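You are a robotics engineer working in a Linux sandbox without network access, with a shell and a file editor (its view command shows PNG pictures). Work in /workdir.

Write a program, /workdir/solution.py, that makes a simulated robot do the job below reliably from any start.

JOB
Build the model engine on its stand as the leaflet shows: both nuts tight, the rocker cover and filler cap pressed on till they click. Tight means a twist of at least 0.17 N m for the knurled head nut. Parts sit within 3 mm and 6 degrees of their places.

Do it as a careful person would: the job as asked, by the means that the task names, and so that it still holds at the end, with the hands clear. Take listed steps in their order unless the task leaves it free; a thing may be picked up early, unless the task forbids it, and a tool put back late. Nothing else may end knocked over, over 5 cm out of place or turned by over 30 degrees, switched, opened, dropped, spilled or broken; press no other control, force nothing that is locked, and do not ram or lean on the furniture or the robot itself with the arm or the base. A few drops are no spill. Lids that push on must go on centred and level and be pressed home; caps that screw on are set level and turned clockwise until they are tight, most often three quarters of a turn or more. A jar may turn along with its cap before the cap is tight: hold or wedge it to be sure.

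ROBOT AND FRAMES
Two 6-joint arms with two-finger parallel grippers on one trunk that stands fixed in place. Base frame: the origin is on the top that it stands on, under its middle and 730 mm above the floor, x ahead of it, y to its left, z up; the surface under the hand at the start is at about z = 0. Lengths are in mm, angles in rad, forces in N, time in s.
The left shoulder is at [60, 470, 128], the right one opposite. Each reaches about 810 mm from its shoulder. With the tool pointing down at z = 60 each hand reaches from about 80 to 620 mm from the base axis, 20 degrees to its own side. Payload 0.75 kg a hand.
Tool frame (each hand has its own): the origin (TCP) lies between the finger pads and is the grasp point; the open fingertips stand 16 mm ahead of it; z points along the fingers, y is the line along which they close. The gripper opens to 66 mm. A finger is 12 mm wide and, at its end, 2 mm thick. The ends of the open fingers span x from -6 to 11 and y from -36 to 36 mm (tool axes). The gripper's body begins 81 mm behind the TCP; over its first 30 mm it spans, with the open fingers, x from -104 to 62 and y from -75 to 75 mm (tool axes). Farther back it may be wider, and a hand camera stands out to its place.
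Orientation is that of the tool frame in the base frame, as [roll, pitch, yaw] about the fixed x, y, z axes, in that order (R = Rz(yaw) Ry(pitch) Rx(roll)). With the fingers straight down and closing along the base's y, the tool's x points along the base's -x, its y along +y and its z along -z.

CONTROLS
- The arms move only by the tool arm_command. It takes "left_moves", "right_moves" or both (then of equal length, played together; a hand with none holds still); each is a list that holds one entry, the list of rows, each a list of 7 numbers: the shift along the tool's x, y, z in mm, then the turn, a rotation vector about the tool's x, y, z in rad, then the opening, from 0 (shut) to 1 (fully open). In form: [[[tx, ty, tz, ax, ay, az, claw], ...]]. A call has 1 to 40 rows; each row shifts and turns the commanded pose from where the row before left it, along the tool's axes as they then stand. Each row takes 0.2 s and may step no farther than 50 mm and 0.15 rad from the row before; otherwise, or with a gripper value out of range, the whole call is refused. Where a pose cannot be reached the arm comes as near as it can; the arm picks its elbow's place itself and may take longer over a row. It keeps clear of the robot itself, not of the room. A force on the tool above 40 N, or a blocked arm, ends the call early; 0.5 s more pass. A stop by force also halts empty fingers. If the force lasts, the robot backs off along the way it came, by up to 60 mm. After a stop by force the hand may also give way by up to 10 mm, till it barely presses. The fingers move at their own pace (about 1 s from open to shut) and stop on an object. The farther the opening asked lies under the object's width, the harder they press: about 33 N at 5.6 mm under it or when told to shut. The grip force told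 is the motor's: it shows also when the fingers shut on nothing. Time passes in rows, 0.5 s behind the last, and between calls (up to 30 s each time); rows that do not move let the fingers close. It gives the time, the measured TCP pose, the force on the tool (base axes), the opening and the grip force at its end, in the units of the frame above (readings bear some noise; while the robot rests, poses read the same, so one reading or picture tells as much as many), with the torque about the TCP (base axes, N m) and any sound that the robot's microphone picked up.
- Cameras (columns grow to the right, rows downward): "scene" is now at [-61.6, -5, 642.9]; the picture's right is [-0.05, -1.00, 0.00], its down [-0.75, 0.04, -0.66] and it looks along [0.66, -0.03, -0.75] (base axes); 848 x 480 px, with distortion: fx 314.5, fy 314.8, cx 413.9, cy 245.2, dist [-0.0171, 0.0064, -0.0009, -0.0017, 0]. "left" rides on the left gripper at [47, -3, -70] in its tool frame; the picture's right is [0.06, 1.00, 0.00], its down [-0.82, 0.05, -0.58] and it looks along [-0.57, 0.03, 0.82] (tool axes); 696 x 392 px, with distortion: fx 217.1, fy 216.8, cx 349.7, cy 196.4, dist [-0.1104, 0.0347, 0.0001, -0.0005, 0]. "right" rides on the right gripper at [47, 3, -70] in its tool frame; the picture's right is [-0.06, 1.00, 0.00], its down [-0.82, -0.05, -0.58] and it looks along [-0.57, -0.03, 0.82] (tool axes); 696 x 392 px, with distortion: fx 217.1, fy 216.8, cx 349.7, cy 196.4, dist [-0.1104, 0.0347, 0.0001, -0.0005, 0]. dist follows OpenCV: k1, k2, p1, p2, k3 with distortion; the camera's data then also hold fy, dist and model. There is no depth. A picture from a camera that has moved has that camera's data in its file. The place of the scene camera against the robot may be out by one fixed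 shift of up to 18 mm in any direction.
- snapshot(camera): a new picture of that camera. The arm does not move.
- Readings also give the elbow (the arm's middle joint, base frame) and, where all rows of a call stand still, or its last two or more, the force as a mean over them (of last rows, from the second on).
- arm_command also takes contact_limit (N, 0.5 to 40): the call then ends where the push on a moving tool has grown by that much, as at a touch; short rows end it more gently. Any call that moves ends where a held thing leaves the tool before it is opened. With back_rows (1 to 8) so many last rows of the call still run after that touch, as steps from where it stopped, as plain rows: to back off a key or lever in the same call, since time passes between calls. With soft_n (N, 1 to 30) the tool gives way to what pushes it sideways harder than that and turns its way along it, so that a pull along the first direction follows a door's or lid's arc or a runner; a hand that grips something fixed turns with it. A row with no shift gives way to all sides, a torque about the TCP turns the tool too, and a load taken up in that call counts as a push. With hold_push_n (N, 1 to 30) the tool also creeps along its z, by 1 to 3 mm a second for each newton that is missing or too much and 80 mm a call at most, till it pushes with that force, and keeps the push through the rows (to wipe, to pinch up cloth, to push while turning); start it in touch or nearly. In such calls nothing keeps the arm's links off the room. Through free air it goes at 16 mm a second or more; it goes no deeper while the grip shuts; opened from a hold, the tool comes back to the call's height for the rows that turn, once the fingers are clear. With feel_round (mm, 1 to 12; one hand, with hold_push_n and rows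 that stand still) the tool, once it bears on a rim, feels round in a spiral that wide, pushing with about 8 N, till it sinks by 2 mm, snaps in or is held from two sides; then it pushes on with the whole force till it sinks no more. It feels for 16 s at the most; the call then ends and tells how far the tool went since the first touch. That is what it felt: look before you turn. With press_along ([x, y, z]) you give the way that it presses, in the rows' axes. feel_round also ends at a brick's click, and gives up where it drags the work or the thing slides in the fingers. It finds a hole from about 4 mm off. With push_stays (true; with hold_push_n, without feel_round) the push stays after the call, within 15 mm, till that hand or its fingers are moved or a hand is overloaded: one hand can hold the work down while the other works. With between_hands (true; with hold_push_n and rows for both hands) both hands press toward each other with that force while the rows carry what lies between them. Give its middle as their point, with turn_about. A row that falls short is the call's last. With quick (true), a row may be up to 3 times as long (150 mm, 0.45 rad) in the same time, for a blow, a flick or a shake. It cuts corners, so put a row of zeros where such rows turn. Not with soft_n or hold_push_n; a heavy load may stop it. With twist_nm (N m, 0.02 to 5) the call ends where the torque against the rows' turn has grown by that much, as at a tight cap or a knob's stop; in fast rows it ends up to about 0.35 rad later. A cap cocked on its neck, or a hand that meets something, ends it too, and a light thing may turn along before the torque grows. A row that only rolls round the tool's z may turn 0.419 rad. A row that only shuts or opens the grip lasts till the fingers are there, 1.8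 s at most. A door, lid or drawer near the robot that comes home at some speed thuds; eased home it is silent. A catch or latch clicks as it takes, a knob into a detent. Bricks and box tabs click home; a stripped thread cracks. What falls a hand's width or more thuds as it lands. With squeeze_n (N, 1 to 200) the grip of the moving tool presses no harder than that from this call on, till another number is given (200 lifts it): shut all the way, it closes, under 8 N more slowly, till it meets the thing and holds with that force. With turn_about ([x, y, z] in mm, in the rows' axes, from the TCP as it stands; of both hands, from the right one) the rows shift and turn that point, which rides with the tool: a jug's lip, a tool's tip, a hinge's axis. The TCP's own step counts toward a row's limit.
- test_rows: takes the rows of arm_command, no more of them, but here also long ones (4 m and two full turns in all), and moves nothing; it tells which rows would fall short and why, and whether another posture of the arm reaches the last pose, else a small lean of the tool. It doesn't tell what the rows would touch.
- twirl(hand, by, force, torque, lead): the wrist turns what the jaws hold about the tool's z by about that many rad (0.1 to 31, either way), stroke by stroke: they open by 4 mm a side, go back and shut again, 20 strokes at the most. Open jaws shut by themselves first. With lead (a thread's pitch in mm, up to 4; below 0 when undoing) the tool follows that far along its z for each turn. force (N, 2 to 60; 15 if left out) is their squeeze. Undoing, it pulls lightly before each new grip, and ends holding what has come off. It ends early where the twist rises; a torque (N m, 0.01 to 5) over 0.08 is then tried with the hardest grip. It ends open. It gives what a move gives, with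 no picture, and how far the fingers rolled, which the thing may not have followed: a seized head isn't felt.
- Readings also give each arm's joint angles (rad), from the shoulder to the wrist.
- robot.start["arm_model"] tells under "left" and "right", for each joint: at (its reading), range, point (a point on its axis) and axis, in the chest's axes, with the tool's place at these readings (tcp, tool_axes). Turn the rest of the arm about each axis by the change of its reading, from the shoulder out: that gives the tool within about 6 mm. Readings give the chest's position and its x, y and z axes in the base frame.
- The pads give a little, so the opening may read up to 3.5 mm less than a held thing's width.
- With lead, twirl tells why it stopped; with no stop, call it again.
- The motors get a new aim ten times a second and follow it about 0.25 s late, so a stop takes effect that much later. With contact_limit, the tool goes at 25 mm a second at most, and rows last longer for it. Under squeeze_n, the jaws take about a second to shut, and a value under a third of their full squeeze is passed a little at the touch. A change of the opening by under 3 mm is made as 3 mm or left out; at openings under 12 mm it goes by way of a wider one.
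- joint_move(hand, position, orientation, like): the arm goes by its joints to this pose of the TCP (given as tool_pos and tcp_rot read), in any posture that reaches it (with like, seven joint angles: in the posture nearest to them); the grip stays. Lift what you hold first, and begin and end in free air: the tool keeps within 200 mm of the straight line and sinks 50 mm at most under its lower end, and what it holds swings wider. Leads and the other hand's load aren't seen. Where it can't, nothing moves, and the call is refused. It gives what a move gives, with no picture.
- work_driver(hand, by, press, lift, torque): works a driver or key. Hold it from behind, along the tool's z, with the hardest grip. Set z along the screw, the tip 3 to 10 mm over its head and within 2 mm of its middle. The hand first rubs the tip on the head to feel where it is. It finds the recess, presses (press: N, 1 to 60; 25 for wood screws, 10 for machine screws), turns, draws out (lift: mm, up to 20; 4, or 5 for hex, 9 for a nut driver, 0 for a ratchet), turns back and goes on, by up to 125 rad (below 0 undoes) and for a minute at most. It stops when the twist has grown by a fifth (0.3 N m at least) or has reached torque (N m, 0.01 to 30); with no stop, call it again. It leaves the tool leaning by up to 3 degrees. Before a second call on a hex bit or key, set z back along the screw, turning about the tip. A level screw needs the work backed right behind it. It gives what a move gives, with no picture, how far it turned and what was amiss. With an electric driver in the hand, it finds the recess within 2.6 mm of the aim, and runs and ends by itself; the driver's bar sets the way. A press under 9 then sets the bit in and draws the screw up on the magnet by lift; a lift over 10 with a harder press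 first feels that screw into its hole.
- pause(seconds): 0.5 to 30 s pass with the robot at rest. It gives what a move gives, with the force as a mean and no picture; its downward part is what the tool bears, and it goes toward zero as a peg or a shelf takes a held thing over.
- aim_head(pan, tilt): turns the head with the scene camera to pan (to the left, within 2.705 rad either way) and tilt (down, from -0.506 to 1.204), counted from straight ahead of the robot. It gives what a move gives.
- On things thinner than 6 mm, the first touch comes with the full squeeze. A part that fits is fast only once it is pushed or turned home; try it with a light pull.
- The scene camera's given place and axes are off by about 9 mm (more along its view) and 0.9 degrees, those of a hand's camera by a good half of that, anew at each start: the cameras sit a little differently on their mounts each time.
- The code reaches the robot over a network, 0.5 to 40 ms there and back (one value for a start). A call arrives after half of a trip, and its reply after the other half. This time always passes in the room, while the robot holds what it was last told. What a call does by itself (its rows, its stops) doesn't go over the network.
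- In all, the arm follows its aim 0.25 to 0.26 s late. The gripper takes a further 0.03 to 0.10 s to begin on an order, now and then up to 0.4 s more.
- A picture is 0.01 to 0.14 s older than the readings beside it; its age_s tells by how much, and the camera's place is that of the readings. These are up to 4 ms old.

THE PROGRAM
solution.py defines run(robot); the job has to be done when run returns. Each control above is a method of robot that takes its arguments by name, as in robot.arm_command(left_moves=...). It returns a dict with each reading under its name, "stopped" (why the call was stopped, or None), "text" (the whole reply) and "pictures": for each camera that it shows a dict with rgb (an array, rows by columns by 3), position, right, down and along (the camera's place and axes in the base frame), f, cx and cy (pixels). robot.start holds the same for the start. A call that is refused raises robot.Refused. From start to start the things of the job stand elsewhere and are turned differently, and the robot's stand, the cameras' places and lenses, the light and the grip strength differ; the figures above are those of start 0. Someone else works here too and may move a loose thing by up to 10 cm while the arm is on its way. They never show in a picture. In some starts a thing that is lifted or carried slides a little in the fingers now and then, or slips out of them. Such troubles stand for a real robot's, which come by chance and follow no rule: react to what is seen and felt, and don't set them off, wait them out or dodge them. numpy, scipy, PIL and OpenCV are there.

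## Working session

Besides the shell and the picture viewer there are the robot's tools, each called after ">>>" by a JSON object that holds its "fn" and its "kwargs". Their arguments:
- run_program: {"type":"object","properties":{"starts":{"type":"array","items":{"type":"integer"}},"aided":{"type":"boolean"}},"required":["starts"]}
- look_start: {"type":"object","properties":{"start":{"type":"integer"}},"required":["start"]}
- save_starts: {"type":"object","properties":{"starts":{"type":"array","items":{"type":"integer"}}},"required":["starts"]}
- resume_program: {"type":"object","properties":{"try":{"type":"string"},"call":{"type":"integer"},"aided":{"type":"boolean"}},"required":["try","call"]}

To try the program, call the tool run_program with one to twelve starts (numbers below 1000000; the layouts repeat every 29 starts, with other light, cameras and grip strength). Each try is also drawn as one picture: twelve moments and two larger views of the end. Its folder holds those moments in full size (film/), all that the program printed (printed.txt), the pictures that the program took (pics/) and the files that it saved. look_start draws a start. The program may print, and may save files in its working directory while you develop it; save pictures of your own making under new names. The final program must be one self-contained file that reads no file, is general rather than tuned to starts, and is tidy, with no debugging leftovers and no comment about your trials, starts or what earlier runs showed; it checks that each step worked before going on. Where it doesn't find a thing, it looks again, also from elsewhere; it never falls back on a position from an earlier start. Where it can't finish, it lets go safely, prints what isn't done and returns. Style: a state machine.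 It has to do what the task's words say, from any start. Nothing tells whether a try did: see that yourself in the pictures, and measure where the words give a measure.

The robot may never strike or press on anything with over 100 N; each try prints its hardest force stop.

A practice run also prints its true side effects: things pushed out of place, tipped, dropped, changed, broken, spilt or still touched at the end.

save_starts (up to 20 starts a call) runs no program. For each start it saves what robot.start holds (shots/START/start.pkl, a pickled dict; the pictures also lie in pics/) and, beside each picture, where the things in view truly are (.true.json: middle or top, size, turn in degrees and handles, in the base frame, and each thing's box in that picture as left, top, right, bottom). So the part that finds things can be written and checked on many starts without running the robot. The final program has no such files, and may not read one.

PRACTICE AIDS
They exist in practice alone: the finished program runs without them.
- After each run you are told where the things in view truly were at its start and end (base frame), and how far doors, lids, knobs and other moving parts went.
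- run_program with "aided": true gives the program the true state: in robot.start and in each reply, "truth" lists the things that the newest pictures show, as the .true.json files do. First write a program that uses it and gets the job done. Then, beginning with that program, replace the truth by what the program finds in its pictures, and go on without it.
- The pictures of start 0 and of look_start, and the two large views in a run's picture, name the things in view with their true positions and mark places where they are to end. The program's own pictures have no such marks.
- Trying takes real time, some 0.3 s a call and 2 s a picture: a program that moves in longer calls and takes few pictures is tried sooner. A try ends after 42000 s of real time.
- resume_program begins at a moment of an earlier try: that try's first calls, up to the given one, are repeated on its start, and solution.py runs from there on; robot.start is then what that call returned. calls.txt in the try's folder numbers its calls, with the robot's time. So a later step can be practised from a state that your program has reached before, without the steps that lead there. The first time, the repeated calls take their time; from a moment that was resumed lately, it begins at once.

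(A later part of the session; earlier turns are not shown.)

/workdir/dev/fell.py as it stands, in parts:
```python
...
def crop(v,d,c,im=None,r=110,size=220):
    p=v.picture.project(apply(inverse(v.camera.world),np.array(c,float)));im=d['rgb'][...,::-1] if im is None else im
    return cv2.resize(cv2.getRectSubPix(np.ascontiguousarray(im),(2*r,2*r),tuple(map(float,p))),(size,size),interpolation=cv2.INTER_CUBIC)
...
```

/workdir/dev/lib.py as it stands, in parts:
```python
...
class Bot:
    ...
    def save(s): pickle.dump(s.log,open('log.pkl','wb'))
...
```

```bash
cd /workdir; cmp solution.py runs/082_start598/solution.py && echo "same as last run"; grep -nE "DEBUG|open\(|pickle|truth|^from|^import" solution.py; python3 - <<'E'
from PIL import Image, ImageDraw
import glob
W=Image.new('RGB',(2*760,2*430))
for i,r in enumerate(['081_start569','082_start558','082_start598','081_start540']):
    im=Image.open(sorted(glob.glob(f'runs/{r}/film/11_*'))[0]).convert('RGB');w,h=im.size
    im=im.crop((int(.3*w),int(.27*h),int(.72*w),int(.69*h))).resize((760,430),Image.LANCZOS).point(lambda v:int(255*(v/255)**0.7))
    ImageDraw.Draw(im).text((4,4),r,fill='yellow');W.paste(im,((i%2)*760,(i//2)*430))
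W.save('pics/a.png')
E
```

```text
same as last run
8:import re
9:from dataclasses import dataclass, replace
10:from functools import cache, cached_property
11:from itertools import product
13:import cv2
14:import numpy as np
15:from scipy.spatial.transform import Rotation
```

View /workdir/pics/a.png

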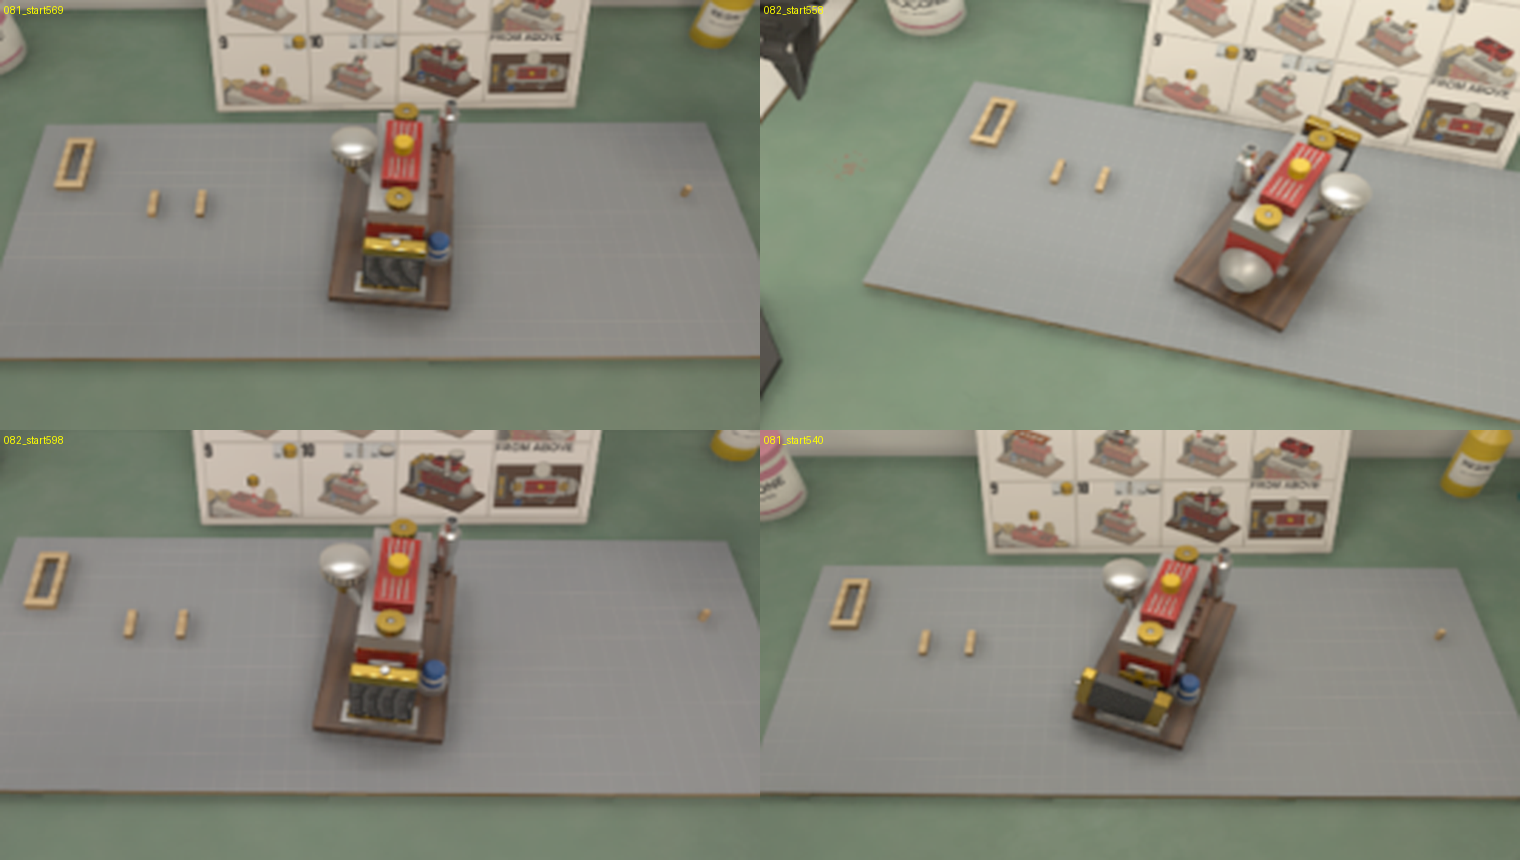

